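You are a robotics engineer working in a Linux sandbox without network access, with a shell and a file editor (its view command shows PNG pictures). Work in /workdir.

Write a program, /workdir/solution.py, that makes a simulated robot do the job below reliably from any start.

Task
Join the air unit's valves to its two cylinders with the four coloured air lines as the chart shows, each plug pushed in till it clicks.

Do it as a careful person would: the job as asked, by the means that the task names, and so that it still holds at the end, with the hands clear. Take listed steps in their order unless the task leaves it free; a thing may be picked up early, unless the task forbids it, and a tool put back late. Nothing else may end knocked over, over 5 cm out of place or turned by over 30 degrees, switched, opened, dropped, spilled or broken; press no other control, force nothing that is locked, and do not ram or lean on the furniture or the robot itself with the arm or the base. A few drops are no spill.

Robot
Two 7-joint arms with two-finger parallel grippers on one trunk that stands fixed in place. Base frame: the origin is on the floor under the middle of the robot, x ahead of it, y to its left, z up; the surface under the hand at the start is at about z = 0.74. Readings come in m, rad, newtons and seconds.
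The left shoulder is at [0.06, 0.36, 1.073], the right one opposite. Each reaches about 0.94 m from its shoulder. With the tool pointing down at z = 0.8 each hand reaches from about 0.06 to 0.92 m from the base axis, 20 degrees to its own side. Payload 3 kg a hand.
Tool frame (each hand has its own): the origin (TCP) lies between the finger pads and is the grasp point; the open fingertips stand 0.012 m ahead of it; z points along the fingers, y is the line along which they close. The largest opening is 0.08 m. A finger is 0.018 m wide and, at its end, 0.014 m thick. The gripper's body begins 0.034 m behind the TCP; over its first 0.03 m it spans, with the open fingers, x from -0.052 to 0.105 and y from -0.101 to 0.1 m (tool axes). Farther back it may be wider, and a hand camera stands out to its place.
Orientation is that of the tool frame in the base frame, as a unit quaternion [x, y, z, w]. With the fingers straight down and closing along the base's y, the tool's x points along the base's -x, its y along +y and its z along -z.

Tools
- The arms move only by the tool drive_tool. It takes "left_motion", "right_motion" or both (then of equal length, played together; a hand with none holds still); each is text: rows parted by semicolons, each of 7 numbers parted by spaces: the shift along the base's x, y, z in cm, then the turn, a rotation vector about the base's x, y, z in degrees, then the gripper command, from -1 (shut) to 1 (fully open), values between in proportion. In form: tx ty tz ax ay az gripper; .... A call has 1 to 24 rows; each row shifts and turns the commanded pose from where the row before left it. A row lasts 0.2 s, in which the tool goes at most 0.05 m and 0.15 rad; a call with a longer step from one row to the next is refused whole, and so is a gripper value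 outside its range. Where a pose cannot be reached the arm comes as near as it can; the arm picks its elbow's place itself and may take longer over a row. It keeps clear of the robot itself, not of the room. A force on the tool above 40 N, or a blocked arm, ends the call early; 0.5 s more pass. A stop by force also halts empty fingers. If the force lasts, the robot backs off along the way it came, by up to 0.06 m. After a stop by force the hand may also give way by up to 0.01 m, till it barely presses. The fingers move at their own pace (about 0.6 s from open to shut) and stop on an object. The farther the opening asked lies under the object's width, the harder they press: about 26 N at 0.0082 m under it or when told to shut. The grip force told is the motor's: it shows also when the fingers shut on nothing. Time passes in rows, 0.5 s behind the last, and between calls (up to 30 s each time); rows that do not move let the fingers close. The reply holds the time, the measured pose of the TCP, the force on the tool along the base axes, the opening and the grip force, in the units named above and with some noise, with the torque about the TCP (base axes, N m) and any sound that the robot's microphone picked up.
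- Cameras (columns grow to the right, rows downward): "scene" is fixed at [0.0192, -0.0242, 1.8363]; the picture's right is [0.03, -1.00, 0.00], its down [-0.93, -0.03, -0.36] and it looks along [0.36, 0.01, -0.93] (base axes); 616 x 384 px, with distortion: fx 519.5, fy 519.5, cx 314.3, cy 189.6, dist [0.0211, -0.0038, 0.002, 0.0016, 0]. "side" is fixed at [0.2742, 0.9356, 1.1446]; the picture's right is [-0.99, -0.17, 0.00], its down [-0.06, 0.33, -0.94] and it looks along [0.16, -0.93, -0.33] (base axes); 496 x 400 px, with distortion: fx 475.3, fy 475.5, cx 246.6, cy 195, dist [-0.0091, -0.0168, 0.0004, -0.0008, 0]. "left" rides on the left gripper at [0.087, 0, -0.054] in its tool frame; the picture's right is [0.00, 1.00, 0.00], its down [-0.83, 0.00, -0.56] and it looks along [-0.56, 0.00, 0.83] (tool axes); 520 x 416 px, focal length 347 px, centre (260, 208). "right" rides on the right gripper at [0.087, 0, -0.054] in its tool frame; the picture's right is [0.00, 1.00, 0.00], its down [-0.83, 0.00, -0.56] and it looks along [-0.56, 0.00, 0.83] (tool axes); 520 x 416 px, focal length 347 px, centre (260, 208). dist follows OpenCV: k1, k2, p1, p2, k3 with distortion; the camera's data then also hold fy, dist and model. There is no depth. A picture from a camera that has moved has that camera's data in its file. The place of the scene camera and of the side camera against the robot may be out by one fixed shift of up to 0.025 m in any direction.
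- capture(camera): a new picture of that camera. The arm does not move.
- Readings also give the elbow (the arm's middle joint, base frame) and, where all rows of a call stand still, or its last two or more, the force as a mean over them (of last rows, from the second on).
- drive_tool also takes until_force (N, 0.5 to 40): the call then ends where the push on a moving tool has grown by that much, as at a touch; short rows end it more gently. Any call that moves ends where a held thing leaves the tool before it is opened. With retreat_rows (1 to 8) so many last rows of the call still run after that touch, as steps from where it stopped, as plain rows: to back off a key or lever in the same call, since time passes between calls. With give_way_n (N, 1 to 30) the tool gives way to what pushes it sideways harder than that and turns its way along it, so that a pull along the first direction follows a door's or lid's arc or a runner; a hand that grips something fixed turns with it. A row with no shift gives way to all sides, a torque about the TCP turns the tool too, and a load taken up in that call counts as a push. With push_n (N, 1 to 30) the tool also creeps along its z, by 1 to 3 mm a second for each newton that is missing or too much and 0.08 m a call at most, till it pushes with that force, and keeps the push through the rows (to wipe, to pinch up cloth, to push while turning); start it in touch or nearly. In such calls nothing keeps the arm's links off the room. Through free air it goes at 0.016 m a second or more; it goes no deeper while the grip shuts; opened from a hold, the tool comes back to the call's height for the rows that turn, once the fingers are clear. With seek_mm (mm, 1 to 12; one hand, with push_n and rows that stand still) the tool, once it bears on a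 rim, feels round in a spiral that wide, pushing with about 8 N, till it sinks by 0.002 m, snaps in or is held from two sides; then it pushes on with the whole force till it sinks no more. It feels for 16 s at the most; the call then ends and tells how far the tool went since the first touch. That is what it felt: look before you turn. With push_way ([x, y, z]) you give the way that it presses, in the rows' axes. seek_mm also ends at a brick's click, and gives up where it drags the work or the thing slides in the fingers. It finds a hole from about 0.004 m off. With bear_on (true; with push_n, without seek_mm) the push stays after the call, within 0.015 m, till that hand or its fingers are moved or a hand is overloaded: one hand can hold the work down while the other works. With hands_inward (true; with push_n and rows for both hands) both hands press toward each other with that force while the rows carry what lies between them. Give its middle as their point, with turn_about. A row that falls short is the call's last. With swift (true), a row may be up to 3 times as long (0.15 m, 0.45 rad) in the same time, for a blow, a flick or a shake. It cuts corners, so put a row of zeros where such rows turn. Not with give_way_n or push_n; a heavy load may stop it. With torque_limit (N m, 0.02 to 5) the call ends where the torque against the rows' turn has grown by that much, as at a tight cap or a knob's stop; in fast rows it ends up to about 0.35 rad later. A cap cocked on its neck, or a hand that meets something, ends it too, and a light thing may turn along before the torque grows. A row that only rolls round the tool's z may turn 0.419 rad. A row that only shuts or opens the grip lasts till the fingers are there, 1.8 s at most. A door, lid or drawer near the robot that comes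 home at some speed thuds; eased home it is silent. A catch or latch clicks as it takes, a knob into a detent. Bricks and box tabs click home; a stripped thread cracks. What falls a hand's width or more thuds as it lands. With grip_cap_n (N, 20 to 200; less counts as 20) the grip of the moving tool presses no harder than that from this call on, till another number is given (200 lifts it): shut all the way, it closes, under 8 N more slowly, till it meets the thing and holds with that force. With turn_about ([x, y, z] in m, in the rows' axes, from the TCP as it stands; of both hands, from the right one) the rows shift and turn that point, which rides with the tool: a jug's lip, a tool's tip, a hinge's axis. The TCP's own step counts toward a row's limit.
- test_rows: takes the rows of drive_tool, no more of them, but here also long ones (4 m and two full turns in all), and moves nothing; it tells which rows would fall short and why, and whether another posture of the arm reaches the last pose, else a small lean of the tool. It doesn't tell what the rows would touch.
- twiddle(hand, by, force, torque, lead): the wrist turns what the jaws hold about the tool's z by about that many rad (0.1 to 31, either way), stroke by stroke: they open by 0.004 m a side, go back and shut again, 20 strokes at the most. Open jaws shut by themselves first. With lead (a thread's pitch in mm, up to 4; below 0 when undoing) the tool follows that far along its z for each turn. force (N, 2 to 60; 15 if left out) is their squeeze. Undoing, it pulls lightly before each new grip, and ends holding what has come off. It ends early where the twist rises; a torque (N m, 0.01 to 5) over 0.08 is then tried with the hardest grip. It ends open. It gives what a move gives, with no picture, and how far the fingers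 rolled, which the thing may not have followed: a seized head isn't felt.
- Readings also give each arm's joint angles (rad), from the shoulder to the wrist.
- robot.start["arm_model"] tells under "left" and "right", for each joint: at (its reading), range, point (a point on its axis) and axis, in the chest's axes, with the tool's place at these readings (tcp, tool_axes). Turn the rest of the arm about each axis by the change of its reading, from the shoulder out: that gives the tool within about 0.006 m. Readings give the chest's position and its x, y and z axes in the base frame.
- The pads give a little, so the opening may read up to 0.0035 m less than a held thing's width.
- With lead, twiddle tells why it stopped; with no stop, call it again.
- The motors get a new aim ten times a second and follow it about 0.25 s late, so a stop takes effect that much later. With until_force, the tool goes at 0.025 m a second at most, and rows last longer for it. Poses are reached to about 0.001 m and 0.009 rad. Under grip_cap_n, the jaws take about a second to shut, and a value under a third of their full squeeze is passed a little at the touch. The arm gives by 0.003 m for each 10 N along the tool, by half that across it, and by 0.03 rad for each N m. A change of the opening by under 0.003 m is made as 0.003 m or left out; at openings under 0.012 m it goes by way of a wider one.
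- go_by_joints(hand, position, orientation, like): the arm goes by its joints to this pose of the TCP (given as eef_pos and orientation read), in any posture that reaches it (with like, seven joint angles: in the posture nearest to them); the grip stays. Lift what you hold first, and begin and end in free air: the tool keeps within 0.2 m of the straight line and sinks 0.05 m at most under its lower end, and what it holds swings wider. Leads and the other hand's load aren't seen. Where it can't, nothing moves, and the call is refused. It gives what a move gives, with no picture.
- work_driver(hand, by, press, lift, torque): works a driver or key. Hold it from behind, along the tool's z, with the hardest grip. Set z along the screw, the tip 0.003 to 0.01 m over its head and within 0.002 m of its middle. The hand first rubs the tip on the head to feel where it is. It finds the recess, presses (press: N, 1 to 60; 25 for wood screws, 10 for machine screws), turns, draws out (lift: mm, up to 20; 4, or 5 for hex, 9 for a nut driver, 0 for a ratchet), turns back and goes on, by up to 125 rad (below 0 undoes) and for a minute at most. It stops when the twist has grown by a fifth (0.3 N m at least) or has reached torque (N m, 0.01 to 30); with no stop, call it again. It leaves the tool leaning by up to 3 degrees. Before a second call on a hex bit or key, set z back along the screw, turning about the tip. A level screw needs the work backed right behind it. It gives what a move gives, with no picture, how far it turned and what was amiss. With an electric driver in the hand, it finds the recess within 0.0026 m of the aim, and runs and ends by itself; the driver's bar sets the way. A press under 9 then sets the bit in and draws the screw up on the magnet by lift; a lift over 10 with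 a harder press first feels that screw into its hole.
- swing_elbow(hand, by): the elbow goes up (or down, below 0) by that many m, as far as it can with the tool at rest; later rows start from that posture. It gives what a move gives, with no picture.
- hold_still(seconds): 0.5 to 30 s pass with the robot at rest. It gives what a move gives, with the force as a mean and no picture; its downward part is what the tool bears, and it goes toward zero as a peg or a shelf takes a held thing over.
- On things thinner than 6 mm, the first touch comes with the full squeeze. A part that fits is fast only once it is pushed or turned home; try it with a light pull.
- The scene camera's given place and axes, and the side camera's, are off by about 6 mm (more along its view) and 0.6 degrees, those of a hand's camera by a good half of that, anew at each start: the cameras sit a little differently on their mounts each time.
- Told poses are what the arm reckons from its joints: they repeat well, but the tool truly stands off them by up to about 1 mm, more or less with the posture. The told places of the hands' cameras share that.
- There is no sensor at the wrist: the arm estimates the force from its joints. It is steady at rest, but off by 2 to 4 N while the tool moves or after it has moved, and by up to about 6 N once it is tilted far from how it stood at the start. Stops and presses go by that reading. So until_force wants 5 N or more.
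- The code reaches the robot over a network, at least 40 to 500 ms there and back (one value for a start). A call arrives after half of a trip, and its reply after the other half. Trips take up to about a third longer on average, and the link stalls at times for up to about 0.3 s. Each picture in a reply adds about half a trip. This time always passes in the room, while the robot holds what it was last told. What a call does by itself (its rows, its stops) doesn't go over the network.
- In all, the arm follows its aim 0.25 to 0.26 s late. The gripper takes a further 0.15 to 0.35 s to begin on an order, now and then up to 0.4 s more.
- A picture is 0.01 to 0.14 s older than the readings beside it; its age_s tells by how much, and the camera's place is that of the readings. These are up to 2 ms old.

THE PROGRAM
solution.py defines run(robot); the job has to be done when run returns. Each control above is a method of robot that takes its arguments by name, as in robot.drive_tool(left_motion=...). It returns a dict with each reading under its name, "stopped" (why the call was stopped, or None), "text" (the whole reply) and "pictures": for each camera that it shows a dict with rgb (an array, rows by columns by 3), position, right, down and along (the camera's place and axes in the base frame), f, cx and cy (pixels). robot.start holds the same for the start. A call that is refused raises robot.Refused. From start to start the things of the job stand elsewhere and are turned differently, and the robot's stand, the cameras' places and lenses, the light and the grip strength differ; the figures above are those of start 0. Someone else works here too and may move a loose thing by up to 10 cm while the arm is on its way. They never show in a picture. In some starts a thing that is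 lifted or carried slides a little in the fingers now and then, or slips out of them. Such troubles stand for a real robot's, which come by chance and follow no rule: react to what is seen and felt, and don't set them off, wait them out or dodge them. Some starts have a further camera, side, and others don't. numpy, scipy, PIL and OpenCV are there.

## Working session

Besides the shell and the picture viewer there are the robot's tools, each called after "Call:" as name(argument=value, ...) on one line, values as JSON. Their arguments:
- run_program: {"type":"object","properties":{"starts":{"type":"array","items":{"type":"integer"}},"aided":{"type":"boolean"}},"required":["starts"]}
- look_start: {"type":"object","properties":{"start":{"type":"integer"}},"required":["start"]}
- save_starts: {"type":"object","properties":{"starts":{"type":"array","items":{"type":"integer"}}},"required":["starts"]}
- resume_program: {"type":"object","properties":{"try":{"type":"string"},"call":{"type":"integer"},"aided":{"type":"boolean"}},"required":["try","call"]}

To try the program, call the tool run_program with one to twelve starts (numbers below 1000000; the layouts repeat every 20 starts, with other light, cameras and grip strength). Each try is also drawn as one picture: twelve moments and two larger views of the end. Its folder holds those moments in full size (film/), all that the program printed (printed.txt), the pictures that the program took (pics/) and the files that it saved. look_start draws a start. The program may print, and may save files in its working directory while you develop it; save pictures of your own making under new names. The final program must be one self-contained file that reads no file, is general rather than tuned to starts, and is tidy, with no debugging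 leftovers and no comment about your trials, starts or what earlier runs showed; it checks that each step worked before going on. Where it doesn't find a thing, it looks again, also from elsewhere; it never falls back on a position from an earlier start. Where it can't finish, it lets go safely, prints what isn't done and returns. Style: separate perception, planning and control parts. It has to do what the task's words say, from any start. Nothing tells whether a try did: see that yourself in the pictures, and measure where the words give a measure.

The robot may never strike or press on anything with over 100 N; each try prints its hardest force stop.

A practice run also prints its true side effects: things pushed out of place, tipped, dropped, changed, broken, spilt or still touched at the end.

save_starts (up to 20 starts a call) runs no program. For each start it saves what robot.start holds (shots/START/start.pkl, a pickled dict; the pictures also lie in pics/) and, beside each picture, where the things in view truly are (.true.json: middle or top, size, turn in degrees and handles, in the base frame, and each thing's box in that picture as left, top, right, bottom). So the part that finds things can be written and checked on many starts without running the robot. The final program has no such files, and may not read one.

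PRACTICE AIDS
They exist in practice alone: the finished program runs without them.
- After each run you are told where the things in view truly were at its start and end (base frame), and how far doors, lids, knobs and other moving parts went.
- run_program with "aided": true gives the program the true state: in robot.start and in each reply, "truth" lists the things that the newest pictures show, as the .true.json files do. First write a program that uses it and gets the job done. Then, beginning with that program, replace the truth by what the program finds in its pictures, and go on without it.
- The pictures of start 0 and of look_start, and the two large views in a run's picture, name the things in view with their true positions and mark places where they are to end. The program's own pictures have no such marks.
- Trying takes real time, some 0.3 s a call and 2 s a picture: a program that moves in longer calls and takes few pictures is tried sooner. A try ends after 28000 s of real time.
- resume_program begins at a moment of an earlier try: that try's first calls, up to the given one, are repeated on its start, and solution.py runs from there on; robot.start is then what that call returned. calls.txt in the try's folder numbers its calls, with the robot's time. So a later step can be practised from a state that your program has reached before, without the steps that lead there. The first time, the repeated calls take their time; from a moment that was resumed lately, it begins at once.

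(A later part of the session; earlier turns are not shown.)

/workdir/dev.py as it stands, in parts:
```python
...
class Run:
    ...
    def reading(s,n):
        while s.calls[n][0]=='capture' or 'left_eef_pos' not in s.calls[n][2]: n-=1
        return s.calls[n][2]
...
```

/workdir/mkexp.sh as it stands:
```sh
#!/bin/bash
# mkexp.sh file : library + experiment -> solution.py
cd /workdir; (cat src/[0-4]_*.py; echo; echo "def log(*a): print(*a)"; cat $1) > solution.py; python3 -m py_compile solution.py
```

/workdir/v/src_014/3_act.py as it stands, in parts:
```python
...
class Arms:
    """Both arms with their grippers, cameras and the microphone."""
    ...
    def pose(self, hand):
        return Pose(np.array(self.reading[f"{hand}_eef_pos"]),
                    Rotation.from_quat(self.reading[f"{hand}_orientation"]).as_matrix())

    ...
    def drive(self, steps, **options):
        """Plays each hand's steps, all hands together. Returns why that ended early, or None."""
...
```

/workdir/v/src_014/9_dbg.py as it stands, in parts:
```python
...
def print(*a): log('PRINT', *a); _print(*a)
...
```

```bash
cd /workdir; python3 - <<'E'
from dev import *
R=Run('019_start117')
for n in (27,28,29,35): print(n,{k:v for k,v in R.calls[n][1].items() if 'motion' not in k},R.calls[n][2]['right_contact_force'],R.calls[n][2]['time'],[l[:260] for l in R.calls[n][2]['text'].splitlines() if not l.startswith(('left_','right_','chest','time','truth'))][:3])
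E
cat > expH.py <<'E'
def run(robot):
    arms = Arms(robot); h='right'
    arms.asked_opening[h]=0.0
    p0=arms.pose(h)
    for f in (20,25,30):
        arms.drive({h:[np.zeros(6)]*8},push_n=f,push_way=[1.0,0,0])
        print(f,((arms.pose(h).position-p0.position)*1000).round(1),arms.reading[h+'_contact_force'],arms.clicks,arms.reading['time'],[l[:260] for l in arms.reading['text'].splitlines() if not l.startswith(('left_','right_','chest','time','truth'))][:3])
        if arms.clicks: break
E
./mkexp.sh expH.py
```

```text
27 {'until_force': 7} [-0.2, 0.7, -0.3] 45.4 ["right joints allow a turn about the tool's z of: [2.269, -5.061]", "stopped in row 11 (right hand): the force on the tool changed by as much as was asked; the commanded pose now lies on the row's line, as far along as the tool got"]
28 {'push_n': 22, 'seek_mm': 5, 'push_way': [0.999999996256877, 8.652309553959312e-05, 0.0]} [0.0, 2.3, -2.1] 54.0 ["right joints allow a turn about the tool's z of: [2.269, -4.887]", 'the right tool went since the first touch: [0.0008, -0.0001, 0.004]', 'stopped in row 3 (right hand): it sank and bears again, or is held from two sides; the commanded pose is now the measured one']
29 {'push_n': 30, 'seek_mm': 5, 'push_way': [0.999999996256877, 8.652309553959312e-05, 0.0]} [-1.8, 2.0, -1.6] 68.1 ["right joints allow a turn about the tool's z of: [2.269, -4.887]", 'the right tool went since the first touch: [0.0021, -0.0006, -0.0008]', 'stopped in row 3 (right hand): it sank and bears again, or is held from two sides; the commanded pose is now the measured one']
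35 {'push_n': 22, 'seek_mm': 5, 'push_way': [0.999999996256877, 8.652309553959312e-05, 0.0]} [-4.2, 1.7, 1.6] 79.0 ["right joints allow a turn about the tool's z of: [2.269, -4.887]", 'the right tool went since the first touch: [0.0086, -0.0003, 0.0007]', 'heard: snap']
```

Call:
resume_program(try="019_start117", call=27)

```text
start 117: the program ran to its end; ended at 48 s after 1 calls; force stops 0; side effects: au green a is still touched; picture: runs/020_start117/film.png
truly, at the start (base frame, m): blue air line middle [0.602, -0.332, 0.743]; blue tube plug middle [0.702, -0.335, 0.747], turned -129.0 degrees; blue tube plug middle [0.675, -0.369, 0.747], turned -129.0 degrees; red air line middle [0.389, 0.321, 0.743]; red tube plug middle [0.462, 0.386, 0.747], turned -61.0 degrees; red tube plug middle [0.483, 0.348, 0.747], turned -61.0 degrees; yellow air line middle [0.521, 0.297, 0.743]; yellow tube plug middle [0.619, 0.306, 0.747], turned -98.0 degrees; yellow tube plug middle [0.613, 0.263, 0.747], turned -98.0 degrees; green air line middle [0.419, -0.506, 0.743]; green tube plug middle [0.504, -0.458, 0.747], turned -74.0 degrees; green tube plug middle [0.516, -0.5, 0.747], turned -74.0 degrees; air line chart middle [0.753, -0.016, 0.875], turned -92.0 degrees
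truly, at the end (base frame, m): blue air line middle [0.602, -0.332, 0.743]; blue tube plug middle [0.702, -0.335, 0.747], turned -129.0 degrees; blue tube plug middle [0.675, -0.369, 0.747], turned -129.0 degrees; red air line middle [0.389, 0.321, 0.743]; red tube plug middle [0.462, 0.386, 0.747], turned -61.0 degrees; red tube plug middle [0.483, 0.348, 0.747], turned -61.0 degrees; yellow air line middle [0.521, 0.297, 0.743]; yellow tube plug middle [0.619, 0.306, 0.747], turned -98.0 degrees; yellow tube plug middle [0.613, 0.263, 0.747], turned -98.0 degrees; green air line middle [0.426, -0.094, 0.753]; green tube plug middle [0.531, -0.117, 0.782], turned -90.0 degrees; green tube plug middle [0.372, 0.005, 0.747], turned 27.0 degrees; air line chart middle [0.753, -0.016, 0.875], turned -92.0 degrees
20 [ 5.2  0.3 -0.1] [-21.8, -4.1, 8.8] 1 47.6 ["right joints allow a turn about the tool's z of: [2.269, -4.887]", 'heard: snap']
```

```bash
cd /workdir && ls && cat build.sh && wc -l src/*.py && cat src/0_head.py src/3_act.py
```

```text
__pycache__
base.py
build.sh
dev.py
exp1.py
exp2.py
exp3.py
exp4.py
exp5.py
expA.py
expB.py
expH.py
expL.py
fing.py
geo.py
lay.py
m1.py
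mkexp.sh
mont.py
padfit.py
pics
pm.py
rep.py
runs
shots
show.py
solution.py
src
st1.py
start0
t1.py
t10.py
t11.py
t12.py
t13.py
t14.py
t15.py
t16.py
t17.py
t18.py
t19.py
t2.py
t20.py
t21.py
t22.py
t23.py
t24.py
t3.py
t4.py
t5.py
t6.py
t7.py
t8.py
t9.py
tr.py
v
#!/bin/bash
# build.sh dbg | final
cd /workdir
if [ "$1" = final ]; then cat src/[0-4]_*.py | grep -v -E '^\s*log\(' > solution.py; else cat src/[0-4]_*.py src/9_dbg.py > solution.py; fi
python3 -m py_compile solution.py && wc -l solution.py
  150 src/0_head.py
  510 src/1_see.py
  322 src/2_plan.py
  114 src/3_act.py
  346 src/4_job.py
   29 src/9_dbg.py
 1471 total
"""Joins the air unit's valves to its cylinders with the four coloured air lines, as the chart shows.

Lengths are in metres and angles in radians, in the base frame unless a name says otherwise.
"""
from collections import Counter
from dataclasses import dataclass, replace
from itertools import product

import cv2
import numpy as np
from scipy.ndimage import map_coordinates, maximum_filter
from scipy.optimize import least_squares, minimize
from scipy.spatial.transform import Rotation

HANDS = ("left", "right")
SIDES = {"left": 1, "right": -1}
UP = np.array([0.0, 0.0, 1.0])
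NOMINAL_TABLE = 0.74
HUES = {"red": 2.0, "yellow": 46.0, "green": 138.0, "blue": 213.0}

# The unit's ports from left to right, and their places along its front.
PORT_NAMES = ("CLAMP IN", "CLAMP OUT", "1A", "1B", "2A", "2B", "LIFT OUT", "LIFT IN")
PORT_OFFSETS = np.array([0.196, 0.128, 0.057, 0.019, -0.019, -0.057, -0.128, -0.196])
PORT_HEIGHT = 0.042
VALVE_PORTS = (2, 3, 4, 5)
TABLE_DEPTH = 0.235             # from the ports to the table's front edge

# The chart draws the same row of ports as coloured dots. Its sheet leans back; the outline is
# given from the point on the table under the middle of that row.
CHART_DOTS = 0.87 * PORT_OFFSETS
CHART_DOT_HEIGHT = 0.166
CHART_SHEET = np.array([[-0.09, -0.212, 0.0], [-0.09, 0.212, 0.0], [0.064, 0.212, 0.27], [0.064, -0.212, 0.27]])

# A plug's parts as (place along its axis, radius), counted from the middle of its coloured body.
PLUG_RADIUS, PLUG_TAIL, PLUG_SHOULDER = 0.007, -0.017, 0.017
PLUG_SLEEVE = ((PLUG_TAIL, 0.0025), (-0.011, 0.0033))
PLUG_BODY = ((-0.011, 0.006), (-0.009, PLUG_RADIUS), (0.011, PLUG_RADIUS))
PLUG_NUT = ((0.011, 0.0073), (PLUG_SHOULDER, 0.0073))
TUBE_RADIUS = 0.002
TUBE_LENGTH = 0.29
TRACE_STEP = 0.007


def direction(heading, pitch=0.0):
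    return np.array([np.cos(heading) * np.cos(pitch), np.sin(heading) * np.cos(pitch), np.sin(pitch)])


def wrapped(angle):
    return (angle + np.pi) % (2 * np.pi) - np.pi


def grid(*axes):
    return np.stack(np.meshgrid(*axes, indexing="ij"), axis=-1).reshape(-1, len(axes))


@dataclass(frozen=True)
class Pose:
    """A frame: its origin, and its axes as the columns of a matrix."""
    position: np.ndarray
    axes: np.ndarray

    def to_base(self, points):
        return self.position + np.asarray(points) @ self.axes.T

    def to_local(self, points):
        return (np.asarray(points) - self.position) @ self.axes

    def shifted(self, shift):
        return Pose(self.position + shift, self.axes)

    @property
    def heading(self):
        """The way the frame faces, taken from its y axis, which points to its left."""
        return np.arctan2(-self.axes[0, 1], self.axes[1, 1])

    @property
    def lean(self):
        """Of a tool: how far its fingers are tipped forward."""
        return np.arcsin(self.axes[:, 2] @ direction(self.heading))


def upright_pose(position, heading):
    return Pose(np.asarray(position, float), Rotation.from_euler("z", heading).as_matrix())


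def tool_pose(position, heading, lean=0.0):
    """Fingers down with the camera behind them; lean tips the fingers forward."""
    turn = Rotation.from_euler("ZY", [heading, -lean]).as_matrix()
    return Pose(np.asarray(position, float), turn @ np.diag([-1.0, 1.0, -1.0]))


@dataclass(frozen=True)
class Unit:
    """The air unit. Its frame lies on the table under the middle of the port faces, x into the ports."""
    frame: Pose

    @property
    def table(self):
        return self.frame.position[2]

    @property
    def heading(self):
        return self.frame.heading

    def port(self, index):
        return self.frame.to_base([0.0, PORT_OFFSETS[index], PORT_HEIGHT])


@dataclass(frozen=True)
class Chart:
    """Where the chart stands, and for each colour the (valve port, cylinder port) that it asks for."""
    frame: Pose
    lines: dict


@dataclass(frozen=True)
class Plug:
    """A plug: the middle of its coloured body, and the way its stem points."""
    colour: str
    centre: np.ndarray
    heading: float
    pitch: float = 0.0

    @property
    def axis(self):
        return direction(self.heading, self.pitch)


@dataclass(frozen=True)
class LooseEnd:
    """A plug on the table, the view that shows it, and the tube as far as it could be followed.

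    curl tells to which side of the plug the line bends, from 1 (left) to -1 (right).
    """
    plug: Plug
    view: "View"
    tube: np.ndarray
    curl: float


@dataclass(frozen=True)
class TubeSpot:
    """A place where a tube lies on the table. It runs on at that heading, for the length rest, to a loose plug."""
    colour: str
    point: np.ndarray
    heading: float
    rest: float
    view: "View"


# ======================================================================================
# Control
# ======================================================================================

class Setback(Exception):
    """A step did not work; the message says what was seen or felt."""


def steps_along(hand, poses, spacing):
    """The (shift, turn) of each row that takes the hand through these poses."""
    path = poses[:1]
    for pose in poses[1:]:
        repeated = np.allclose(pose.position, path[-1].position) and np.allclose(pose.axes, path[-1].axes)
        if pose is poses[-1] or not repeated:
            path += poses_between(hand, path[-1], pose, spacing)[1:]
    return [np.r_[end.position - start.position, Rotation.from_matrix(end.axes @ start.axes.T).as_rotvec()]
            for start, end in zip(path, path[1:])]


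class Arms:
    """Both arms with their grippers, cameras and the microphone."""
    ROW_SECONDS = 0.2
    ROWS_PER_CALL = 24
    ROWS_PER_SWING = 6
    FULL_OPENING = 0.08

    def __init__(self, robot):
        self.robot = robot
        self.reading = robot.start
        self.asked_opening = {hand: self.FULL_OPENING for hand in HANDS}
        self.mount_error = {hand: np.zeros(4) for hand in HANDS}
        self.clicks = self.pops = 0

    def pose(self, hand):
        return Pose(np.array(self.reading[f"{hand}_eef_pos"]),
                    Rotation.from_quat(self.reading[f"{hand}_orientation"]).as_matrix())

    def opening(self, hand):
        return self.reading[f"{hand}_opening"]

    def snapshot(self, hand):
        """A new picture with the readings that belong to it."""
        return self.robot.capture(camera=hand)["pictures"][hand], self.pose(hand), self.opening(hand)

    def look(self, hand):
        return View(*self.snapshot(hand), self.mount_error[hand])

    def command(self, control, **arguments):
        """Calls one of the robot's controls, and keeps its readings and what was heard."""
        try:
            self.reading = control(**arguments)
        except self.robot.Refused as refusal:
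            raise Setback(f"a move was refused: {refusal}") from refusal
        heard = " ".join(line for line in self.reading["text"].splitlines() if line.startswith("heard"))
        self.clicks += "snap" in heard or "click" in heard
        self.pops += "pop" in heard

    def drive(self, steps, **options):
        """Plays each hand's steps, all hands together. Returns why that ended early, or None."""
        count = max(map(len, steps.values()))
        for first in range(0, count, self.ROWS_PER_CALL):
            motions = {}
            for hand, own in steps.items():
                rows = (own + [np.zeros(6)] * count)[first:min(first + self.ROWS_PER_CALL, count)]
                grip = 2 * self.asked_opening[hand] / self.FULL_OPENING - 1
                motions[f"{hand}_motion"] = "; ".join(
                    " ".join(f"{value:.4f}" for value in (*row[:3] * 100, *np.degrees(row[3:]), grip)) for row in rows)
            self.command(self.robot.drive_tool, **motions, **options)
            if self.reading["stopped"]:
                return self.reading["stopped"]
        return None

    def follow(self, routes, speed=0.22, settle=0, steady=False, **options):
        """Takes each hand through its poses. Returns why that ended early, or None.

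        With steady, each change of speed is spread over one swing of a hanging line, which keeps it calm.
        """
        steps = {}
        for hand, route in routes.items():
            own = steps_along(hand, [self.pose(hand), *route], speed * self.ROW_SECONDS)
            if steady:
                spread = np.ones(self.ROWS_PER_SWING) / self.ROWS_PER_SWING
                own = list(np.apply_along_axis(np.convolve, 0, np.array(own), spread))
            steps[hand] = own + [np.zeros(6)] * settle
        return self.drive(steps, **options)

    def go(self, routes, **options):
        """Like follow, for hands that have to arrive."""
        stopped = self.follow(routes, **options)
        for hand, route in routes.items():
            miss = np.linalg.norm(self.pose(hand).position - route[-1].position)
            if stopped or miss > 0.008:
                raise Setback(f"the {hand} hand ended {miss:.3f} m short ({stopped or 'no stop was told'})")

    def set_opening(self, hand, opening):
        self.asked_opening[hand] = opening
        self.drive({hand: [np.zeros(6)] * 3})

    def push(self, hand, way, force):
        """Presses that way, feeling round for a hole, till the tool sinks no more."""
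        self.drive({hand: [np.zeros(6)] * 3}, push_n=force, seek_mm=5, push_way=[float(part) for part in way])

    def raise_elbow(self, hand):
        """Brings back an elbow that has swung aside, where it would come to meet the trunk."""
        if abs(self.reading[f"{hand}_joint angles"][4]) > 0.4:
            self.command(self.robot.swing_elbow, hand=hand, by=0.2)

    def unwind(self, hand, pose):
        """Goes to that pose by the joints, in the posture nearest to the one at the start."""
        self.command(self.robot.go_by_joints, hand=hand, position=pose.position.tolist(),
                     orientation=Rotation.from_matrix(pose.axes).as_quat().tolist(),
                     like=list(self.robot.start[f"{hand}_joint angles"]))
```

```bash
cd /workdir && cat src/4_job.py src/9_dbg.py
```

```text
# ======================================================================================
# The job
# ======================================================================================

class Job:
    MOST_ROUNDS = 32
    MOST_REPEATS = 4
    # Where the left hand looks from, the right one opposite: (x, y, height, lean in degrees).
    UNIT_LOOKOUTS = ((0.33, 0.30, 0.36, 0), (0.40, 0.18, 0.36, 0), (0.28, 0.18, 0.40, -5), (0.48, 0.25, 0.38, 0))
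    LINE_LOOKOUTS = ((-0.14, 0.28, 0.39, -4), (-0.14, 0.46, 0.36, -14), (-0.08, 0.17, 0.33, -16), (0.02, 0.42, 0.36, -6))
    CHART_LOOKOUTS = ((-0.05, 0.0, 0.41, 22), (0.0, 0.06, 0.40, 16), (-0.1, -0.06, 0.38, 26), (-0.1, 0.05, 0.43, 20))
    PORT_LOOKOUT = (-0.01, 0.15, 0.19, 0)

    def __init__(self, robot):
        self.arms = Arms(robot)
        self.unit = self.chart = None
        self.views = []
        self.held = {}
        self.filled_ports, self.ajar_ports = set(), set()
        self.tries = Counter()

    @property
    def room(self):
        return Room(self.unit, self.chart, self.filled_ports)

    def open_lines(self):
        return {colour: ports for colour, ports in self.chart.lines.items() if not self.filled_ports >= set(ports)}

    def colour_at(self, port):
        return next(colour for colour, ports in self.chart.lines.items() if port in ports)

    def do(self):
        self.find_unit()
        self.measure_unit()
        self.read_chart()
        for _ in range(self.MOST_ROUNDS):
            try:
                if not self.take_a_step():
                    break
            except Setback as setback:
                print(f"Setback: {setback}")
                self.recover()
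        self.park()

    def take_a_step(self):
        """Does the next thing. Tells whether there may be more to do."""
        pressable = [port for port in sorted(self.ajar_ports) if self.tries["press", port] < 2]
        if pressable:
            self.press_again(pressable[0])
        elif self.open_lines():
            move = self.choose_move()
            if move is None:
                self.tries["search"] += 1
                return self.tries["search"] < 2
            self.tries[move.key] += 1
            (self.carry if isinstance(move, Carry) else self.drag)(move)
        else:
            self.inspect(self.look_with_both(*self.PORT_LOOKOUT))
            return bool(self.open_lines()) or any(self.tries["press", port] < 2 for port in self.ajar_ports)
        return True

    def choose_move(self):
        """The best move that has not failed too often, or None. Tubes are dragged where plugs can't be taken."""
        ends, room, moves = self.find_lines(), self.room, []
        for colour in ends:
            carries = plan_carries(colour, ends, room)
            moves += carries
            if not carries or sum(self.tries[key] for key in {carry.key for carry in carries}) >= 2:
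                spots = find_tube_spots(self.views, colour, self.unit, self.chart, self.filled_ports, ends[colour])
                moves += plan_drags(spots, room, self.views)
        moves = [move for move in moves if self.tries[move.key] < self.MOST_REPEATS]
        log('moves', [(*m.key, round(float(m.cost), 1)) for m in sorted(moves, key=lambda m: m.cost + 0.6 * self.tries[m.key] ** 2)[:4]])
        return min(moves, key=lambda move: move.cost + 0.6 * self.tries[move.key] ** 2, default=None)

    def unfinished(self):
        """What is not done, in words."""
        if self.chart is None:
            return ["no line is joined"]
        return [f"the {self.colour_at(port)} plug is not {'fully ' * (port in self.ajar_ports)}in {name}"
                for port, name in enumerate(PORT_NAMES) if port not in self.filled_ports or port in self.ajar_ports]

    # ---- Getting about ----------------------------------------------------------------

    def travel(self, targets, **options):
        self.arms.go({hand: self.room.route(hand, self.arms.pose(hand), target) for hand, target in targets.items()},
                     **options)

    def travel_alone(self, hand, target):
        """Takes this hand there while the other one goes out of its way."""
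        other = HANDS[hand == "left"]
        self.travel({hand: target, other: self.room.parking(other)}, settle=1)

    def look_with_both(self, x, y, height, lean):
        self.travel({hand: self.room.spot(x, y * SIDES[hand], height, lean=np.radians(lean)) for hand in HANDS}, settle=1)
        return [self.arms.look(hand) for hand in HANDS]

    def park(self):
        """Takes both hands clear of the work; an arm that can't get there along a line goes by its joints."""
        for hand in sorted(HANDS, key=lambda hand: -SIDES[hand] * self.arms.pose(hand).position[1]):
            try:
                self.travel({hand: self.room.parking(hand)})
            except Setback:
                self.arms.follow({hand: [self.room.raised(self.arms.pose(hand), HANG_HEIGHT)]})
                self.arms.unwind(hand, self.room.parking(hand))

    def recover(self):
        """Frees the hands and looks at what is in the ports."""
        try:
            self.let_go()
            self.park()
            self.inspect(self.look_with_both(*self.PORT_LOOKOUT))
        except Setback as setback:
            print(f"Setback: {setback}")

    # ---- Looking ----------------------------------------------------------------------

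    def find_unit(self):
        arms = self.arms
        snapshots = {hand: [arms.snapshot(hand)] for hand in HANDS}
        for x, y, height, lean in self.UNIT_LOOKOUTS:
            arms.go({hand: [tool_pose([x, y * SIDES[hand], NOMINAL_TABLE + height], 0.0, np.radians(lean))]
                     for hand in HANDS}, settle=1)
            errors = {}
            for hand in HANDS:
                snapshots[hand].append(arms.snapshot(hand))
                errors[hand] = find_mount_error([View(*snapshot, np.zeros(4)) for snapshot in snapshots[hand]])
            arms.mount_error.update({hand: error for hand, error in errors.items() if error is not None})
            self.unit = find_unit([View(*snapshots[hand][-1], arms.mount_error[hand]) for hand in HANDS]) or self.unit
            if self.unit and all(error is not None for error in errors.values()):
                return
        if self.unit is None:
            raise Setback("the air unit was not found")

    def measure_unit(self):
        for x, y, height in ((-0.05, 0.15, 0.15), (-0.03, 0.17, 0.12), (-0.07, 0.16, 0.18)):
            views = self.look_with_both(x, y, height, 0)
            unit, ports = refine_unit(self.unit, views, 0.012)
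            unit, ports = refine_unit(unit, views, 0.004)
            log('unit', self.unit.frame.position.round(4), '->', unit.frame.position.round(4), round(np.degrees(unit.heading), 2), ports)
            if len(ports) >= 4:
                self.unit = unit
                return
        raise Setback("the unit's ports were not seen clearly")

    def read_chart(self):
        for hand, (x, y, height, lean) in product(HANDS, self.CHART_LOOKOUTS):
            self.travel_alone(hand, self.room.spot(x, y * SIDES[hand], height, lean=np.radians(lean)))
            self.chart = read_chart(self.arms.look(hand), self.unit.table)
            if self.chart:
                log('chart', self.unit.frame.to_local(self.chart.frame.position).round(3), round(np.degrees(self.chart.frame.heading)), self.chart.lines)
                return
        raise Setback("the chart could not be read")

    def find_lines(self):
        """The loose ends of each unfinished line."""
        self.views = []
        for lookout in self.LINE_LOOKOUTS:
            self.views += self.look_with_both(*lookout)
            if lookout is self.LINE_LOOKOUTS[0]:
                for hand in HANDS:
                    self.arms.raise_elbow(hand)
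            ends = {colour: find_loose_ends(self.views, colour, self.unit, self.chart, self.filled_ports)
                    for colour in self.open_lines()}
            log('ends', {c: [(*self.unit.frame.to_local(e.plug.centre)[:2].round(3).tolist(), round(np.degrees(e.plug.heading))) for e in E] for c, E in ends.items()})
            if all(len(ends[colour]) >= len(set(self.chart.lines[colour]) - self.filled_ports) for colour in ends):
                break
        return ends

    def inspect(self, views):
        """Notes the ports whose plugs these views show to be out again, or not quite home."""
        for port in sorted(self.filled_ports):
            gaps = [find_port_gap(view, self.unit, port, self.colour_at(port)) for view in views]
            gaps = [gap for gap in gaps if gap is not None]
            log('gap', port, np.round(np.array(gaps) * 1000, 1)) if any(v.shows([self.unit.port(port)])[0] for v in views) else 0
            if gaps and min(gaps) > (0.0025 if self.arms.pops else 0.004):
                self.ajar_ports.add(port)
            elif gaps:
                self.ajar_ports.discard(port)
            elif any(find_port_hole(view, self.unit, port, 0.002) is not None for view in views):
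                print(f"The plug has come out of {PORT_NAMES[port]}")
                self.filled_ports.remove(port)
                self.ajar_ports.discard(port)

    # ---- Handling one line ------------------------------------------------------------

    def carry(self, move):
        arms, hand, colour = self.arms, move.hand, move.end.plug.colour
        grasp = self.pick_up(move)
        if move.port is None or grasp.lean < 0:
            self.lay_down(hand, colour)
            return
        if move.landing:
            clear, touching, hanging, *onward = lifting_route(self.room, grasp.pose)
            arms.go({hand: [clear, touching]}, speed=0.15, steady=True)
            # A plug that leaves the table slowly does not swing.
            arms.go({hand: [hanging]}, speed=0.012)
            arms.go({hand: [*onward, move.landing[0]]}, speed=0.18, steady=True)
            arms.go({hand: move.landing[1:]}, speed=0.12, steady=True)
        self.plug_in(hand, grasp, move.port)

    def pick_up(self, move):
        arms, hand, plug = self.arms, move.hand, move.end.plug
        grasp = plan_grasp(hand, plug, move.end.view, self.room, move.backward)
        arms.asked_opening[hand] = 0.04
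        self.travel_alone(hand, tool_pose(grasp.pose.position + HOVER * UP, grasp.pose.heading, min(grasp.lean, LEAN)))
        view = arms.look(hand)
        near = [seen for seen in find_plugs(view, plug.colour, plug.centre[2], self.chart)
                if np.linalg.norm(seen.centre - plug.centre) < 0.015 and abs(wrapped(seen.heading - plug.heading)) < 0.5]
        grasp = plan_grasp(hand, near[0], view, self.room, move.backward) if near else None
        if grasp is None:
            raise Setback(f"from close by, the {plug.colour} plug is not where it can be taken")
        log('grasp', plug.colour, 'moved', (1000 * (near[0].centre - plug.centre)[:2]).round(1), 'skew', round(np.degrees(wrapped(grasp.pose.heading - near[0].heading))), 'lean', round(np.degrees(grasp.lean)), 'open', round(grasp.opening, 3), 'cost', round(grasp.cost, 2), 'clear', round(self.room.clearance(grasp.pose, grasp.opening), 4))
        self.take(hand, grasp.pose, grasp.opening, plug.colour)
        self.check_grip(hand)
        return grasp

    def take(self, hand, pose, opening, colour, leeway=0.003):
        """Comes down to that pose, slowly at the end, and shuts the fingers."""
        arms = self.arms
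        arms.asked_opening[hand] = opening
        arms.go({hand: [pose.shifted(0.025 * UP)]}, speed=0.12, settle=2)
        if not arms.follow({hand: [pose.shifted(0.004 * UP)]}, speed=0.025, until_force=8):
            arms.follow({hand: [pose]}, speed=0.007, until_force=6)
        log('down', bool(arms.reading['stopped']), (1000 * (arms.pose(hand).position - pose.position)).round(1))
        if arms.pose(hand).position[2] > pose.position[2] + leeway:
            raise Setback(f"the hand met something on its way down to the {colour} line")
        self.held[hand] = colour
        arms.set_opening(hand, 0.0)

    def check_grip(self, hand):
        if not 0.01 < self.arms.opening(hand) < 0.015:
            raise Setback(f"the fingers are {self.arms.opening(hand):.4f} m apart, which is not a plug's width")

    def plug_in(self, hand, grasp, port):
        arms, forward, colour = self.arms, direction(self.unit.heading), self.colour_at(port)
        for _ in range(2):
            self.travel({hand: self.room.spot(-0.055, PORT_OFFSETS[port], 0.075, lean=grasp.lean)}, speed=0.12, settle=1)
            self.check_grip(hand)
            plug = find_held_plug(arms.look(hand), held_plug(arms.pose(hand), grasp, colour))
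            log('held', plug and ((1000 * (plug_frame(plug).to_local(arms.pose(hand).position) - grasp.grip)).round(1), round(float(np.degrees(plug.pitch)), 1)))
            seat = plug and seating_pose(self.room, port, arms.pose(hand), grasp, plug)
            if seat is None:
                raise Setback(f"the {colour} plug has slid between the fingers")
            arms.go({hand: [seat.shifted(-0.032 * forward), seat.shifted(-0.025 * forward)]}, speed=0.06, settle=2)
            if self.press(hand, seat):
                self.leave_in_port(hand, port)
                return
            arms.go({hand: [arms.pose(hand).shifted(-0.025 * forward)]}, speed=0.03)
        raise Setback(f"the {colour} plug did not click into {PORT_NAMES[port]}")

    def press(self, hand, seat):
        """Brings the held plug to a touch and pushes it on, harder once it is in the hole. Tells whether it clicked."""
        arms, forward, clicks = self.arms, direction(self.unit.heading), self.arms.clicks
        arms.follow({hand: [seat]}, speed=0.012, until_force=7)
        log('touch', (1000 * (arms.pose(hand).position - seat.position)).round(1), arms.clicks - clicks, bool(arms.reading['stopped']))
        for force, most_left in ((22, np.inf), (30, 0.008)):
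            if arms.clicks == clicks and (seat.position - arms.pose(hand).position) @ forward < most_left:
                self.check_grip(hand)
                arms.push(hand, forward, force)
                log('pushed', force, (1000 * (arms.pose(hand).position - seat.position)).round(1), arms.clicks - clicks)
        return arms.clicks > clicks

    def leave_in_port(self, hand, port):
        self.filled_ports.add(port)
        self.release(hand)
        self.travel({hand: self.room.spot(-0.01, PORT_OFFSETS[port], 0.15, lean=0.0)}, settle=2)
        self.inspect([self.arms.look(hand)])

    def press_again(self, port):
        """Takes hold of a plug that stands out of its port and pushes it home."""
        self.tries["press", port] += 1
        seat = self.room.spot(-PLUG_SHOULDER - 0.006, PORT_OFFSETS[port], PORT_HEIGHT + 0.005)
        hand = min(HANDS, key=lambda hand: strain(hand, seat))
        self.arms.asked_opening[hand] = 0.024
        self.travel_alone(hand, seat.shifted(0.05 * UP))
        self.take(hand, seat, 0.024, self.colour_at(port))
        self.check_grip(hand)
        self.arms.push(hand, direction(self.unit.heading), 30)
        self.leave_in_port(hand, port)

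    def drag(self, move):
        arms, hand = self.arms, move.hand
        arms.asked_opening[hand] = move.OPENING
        self.travel_alone(hand, move.start.shifted(0.06 * UP))
        self.take(hand, move.start, move.OPENING, move.spot.colour, leeway=0.006)
        log('pinch', move.spot.colour, self.unit.frame.to_local(move.start.position).round(3), round(np.degrees(move.start.heading)), self.unit.frame.to_local(move.end.position).round(3), round(np.degrees(move.end.heading)), 'rest', round(move.spot.rest, 3), 'opening', arms.opening(hand))
        if not 0.0005 < arms.opening(hand) < 0.005:
            raise Setback(f"the fingers are {arms.opening(hand):.4f} m apart, which is not a tube's width")
        halfway = poses_between(hand, move.start, move.end, 0.02)
        halfway = halfway[len(halfway) // 2].shifted(0.04 * UP)
        arms.follow({hand: [halfway, move.end.shifted(0.03 * UP), move.end.shifted(0.006 * UP)]},
                    speed=0.025, until_force=7)
        self.release(hand)

    def lay_down(self, hand, colour):
        arms, room = self.arms, self.room
        heading = arms.pose(hand).heading - self.unit.heading
        x, y, _ = free_spot(room, hand, self.views, colour, arms.pose(hand).position, heading)
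        spot = room.spot(x, y, PLUG_RADIUS + 0.011, heading, np.clip(arms.pose(hand).lean, BACK_LEAN, LEAN))
        self.travel({hand: spot.shifted(0.02 * UP)}, speed=0.12)
        arms.follow({hand: [spot]}, speed=0.02, until_force=6)
        self.release(hand)

    def release(self, hand):
        """Opens the fingers and lifts them clear. A tube that clings to one is shed by turning the hand."""
        arms = self.arms
        self.held.pop(hand, None)
        arms.set_opening(hand, 0.024)
        low = self.room.raised(arms.pose(hand), 0.115)
        arms.follow({hand: [self.room.raised(arms.pose(hand), 0.09)]}, until_force=8, speed=0.025)
        arms.set_opening(hand, arms.FULL_OPENING)
        for turn in np.radians([0, -80, 80, -130, 130]):
            turned = tool_pose(low.position, low.heading + turn, low.lean)
            if turn and strain(hand, turned) == np.inf:
                continue
            if not arms.follow({hand: [turned, self.room.raised(turned, HANG_HEIGHT)]}, until_force=8, speed=0.025):
                return
            log('clinging', np.round(arms.reading[f'{hand}_contact_force'], 1), self.unit.frame.to_local(arms.pose(hand).position).round(3))
            arms.go({hand: [Pose(low.position, arms.pose(hand).axes)]}, speed=0.08)
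        raise Setback(f"a tube still clings to the {hand} hand")

    def let_go(self):
        """Frees the hands: a plug that is off the table is laid down, unless it is in a port."""
        for hand, colour in list(self.held.items()):
            x, y, z = self.unit.frame.to_local(self.arms.pose(hand).position)
            port = int(np.argmin(np.abs(PORT_OFFSETS - y)))
            if self.arms.opening(hand) < 0.009 or z < 0.025:
                self.release(hand)
            elif -0.028 < x < 0 and z < 0.06 and port in self.chart.lines[colour]:
                self.leave_in_port(hand, port)
            else:
                try:
                    self.lay_down(hand, colour)
                except Setback:
                    self.arms.follow({hand: [self.arms.pose(hand).shifted((0.02 - z) * UP)]}, speed=0.02, until_force=6)
                    self.release(hand)


def run(robot):
    job = Job(robot)
    try:
        job.do()
    except Setback as setback:
        print(f"Stopped: {setback}")
    unfinished = job.unfinished()
    print("Not done: " + "; ".join(unfinished) if unfinished else "All four lines are joined as the chart shows.")


import pickle as _pk
_LOG, _CALLS, _R = [], [], []
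def log(*a):
    _LOG.append(f"[{len(_CALLS)}] " + ' '.join(map(str, a)))
class _Spy:
    def __init__(s, r): s.r = r; s.start = r.start; s.Refused = r.Refused
    def __getattr__(s, n):
        def f(**k):
            o = getattr(s.r, n)(**k)
            _CALLS.append((n, k, {a: b for a, b in o.items() if a != 'pictures'}))
            for l in o['text'].splitlines():
                if l.startswith('heard'): log('   ', l)
            if o['stopped'] and 'as much as was asked' not in o['stopped'] and 'bears again' not in o['stopped']: log('    STOP', o['stopped'])
            return o
        return f
_run = run
_Job = Job.__init__
def _init(self, robot): _Job(self, robot); _R.append(self)
Job.__init__ = _init
_print = print
def print(*a): log('PRINT', *a); _print(*a)
def run(robot):
    try: _run(_Spy(robot))
    finally:
        j = _R[-1]
        open('log.txt', 'w').write('\n'.join(_LOG) + '\n')
        _pk.dump(dict(calls=_CALLS, mount=j.arms.mount_error, unit=j.unit and (j.unit.frame.position, j.unit.heading), chart=j.chart and (j.chart.frame.position, j.chart.frame.heading, j.chart.lines)), open('log.pkl', 'wb'))
```

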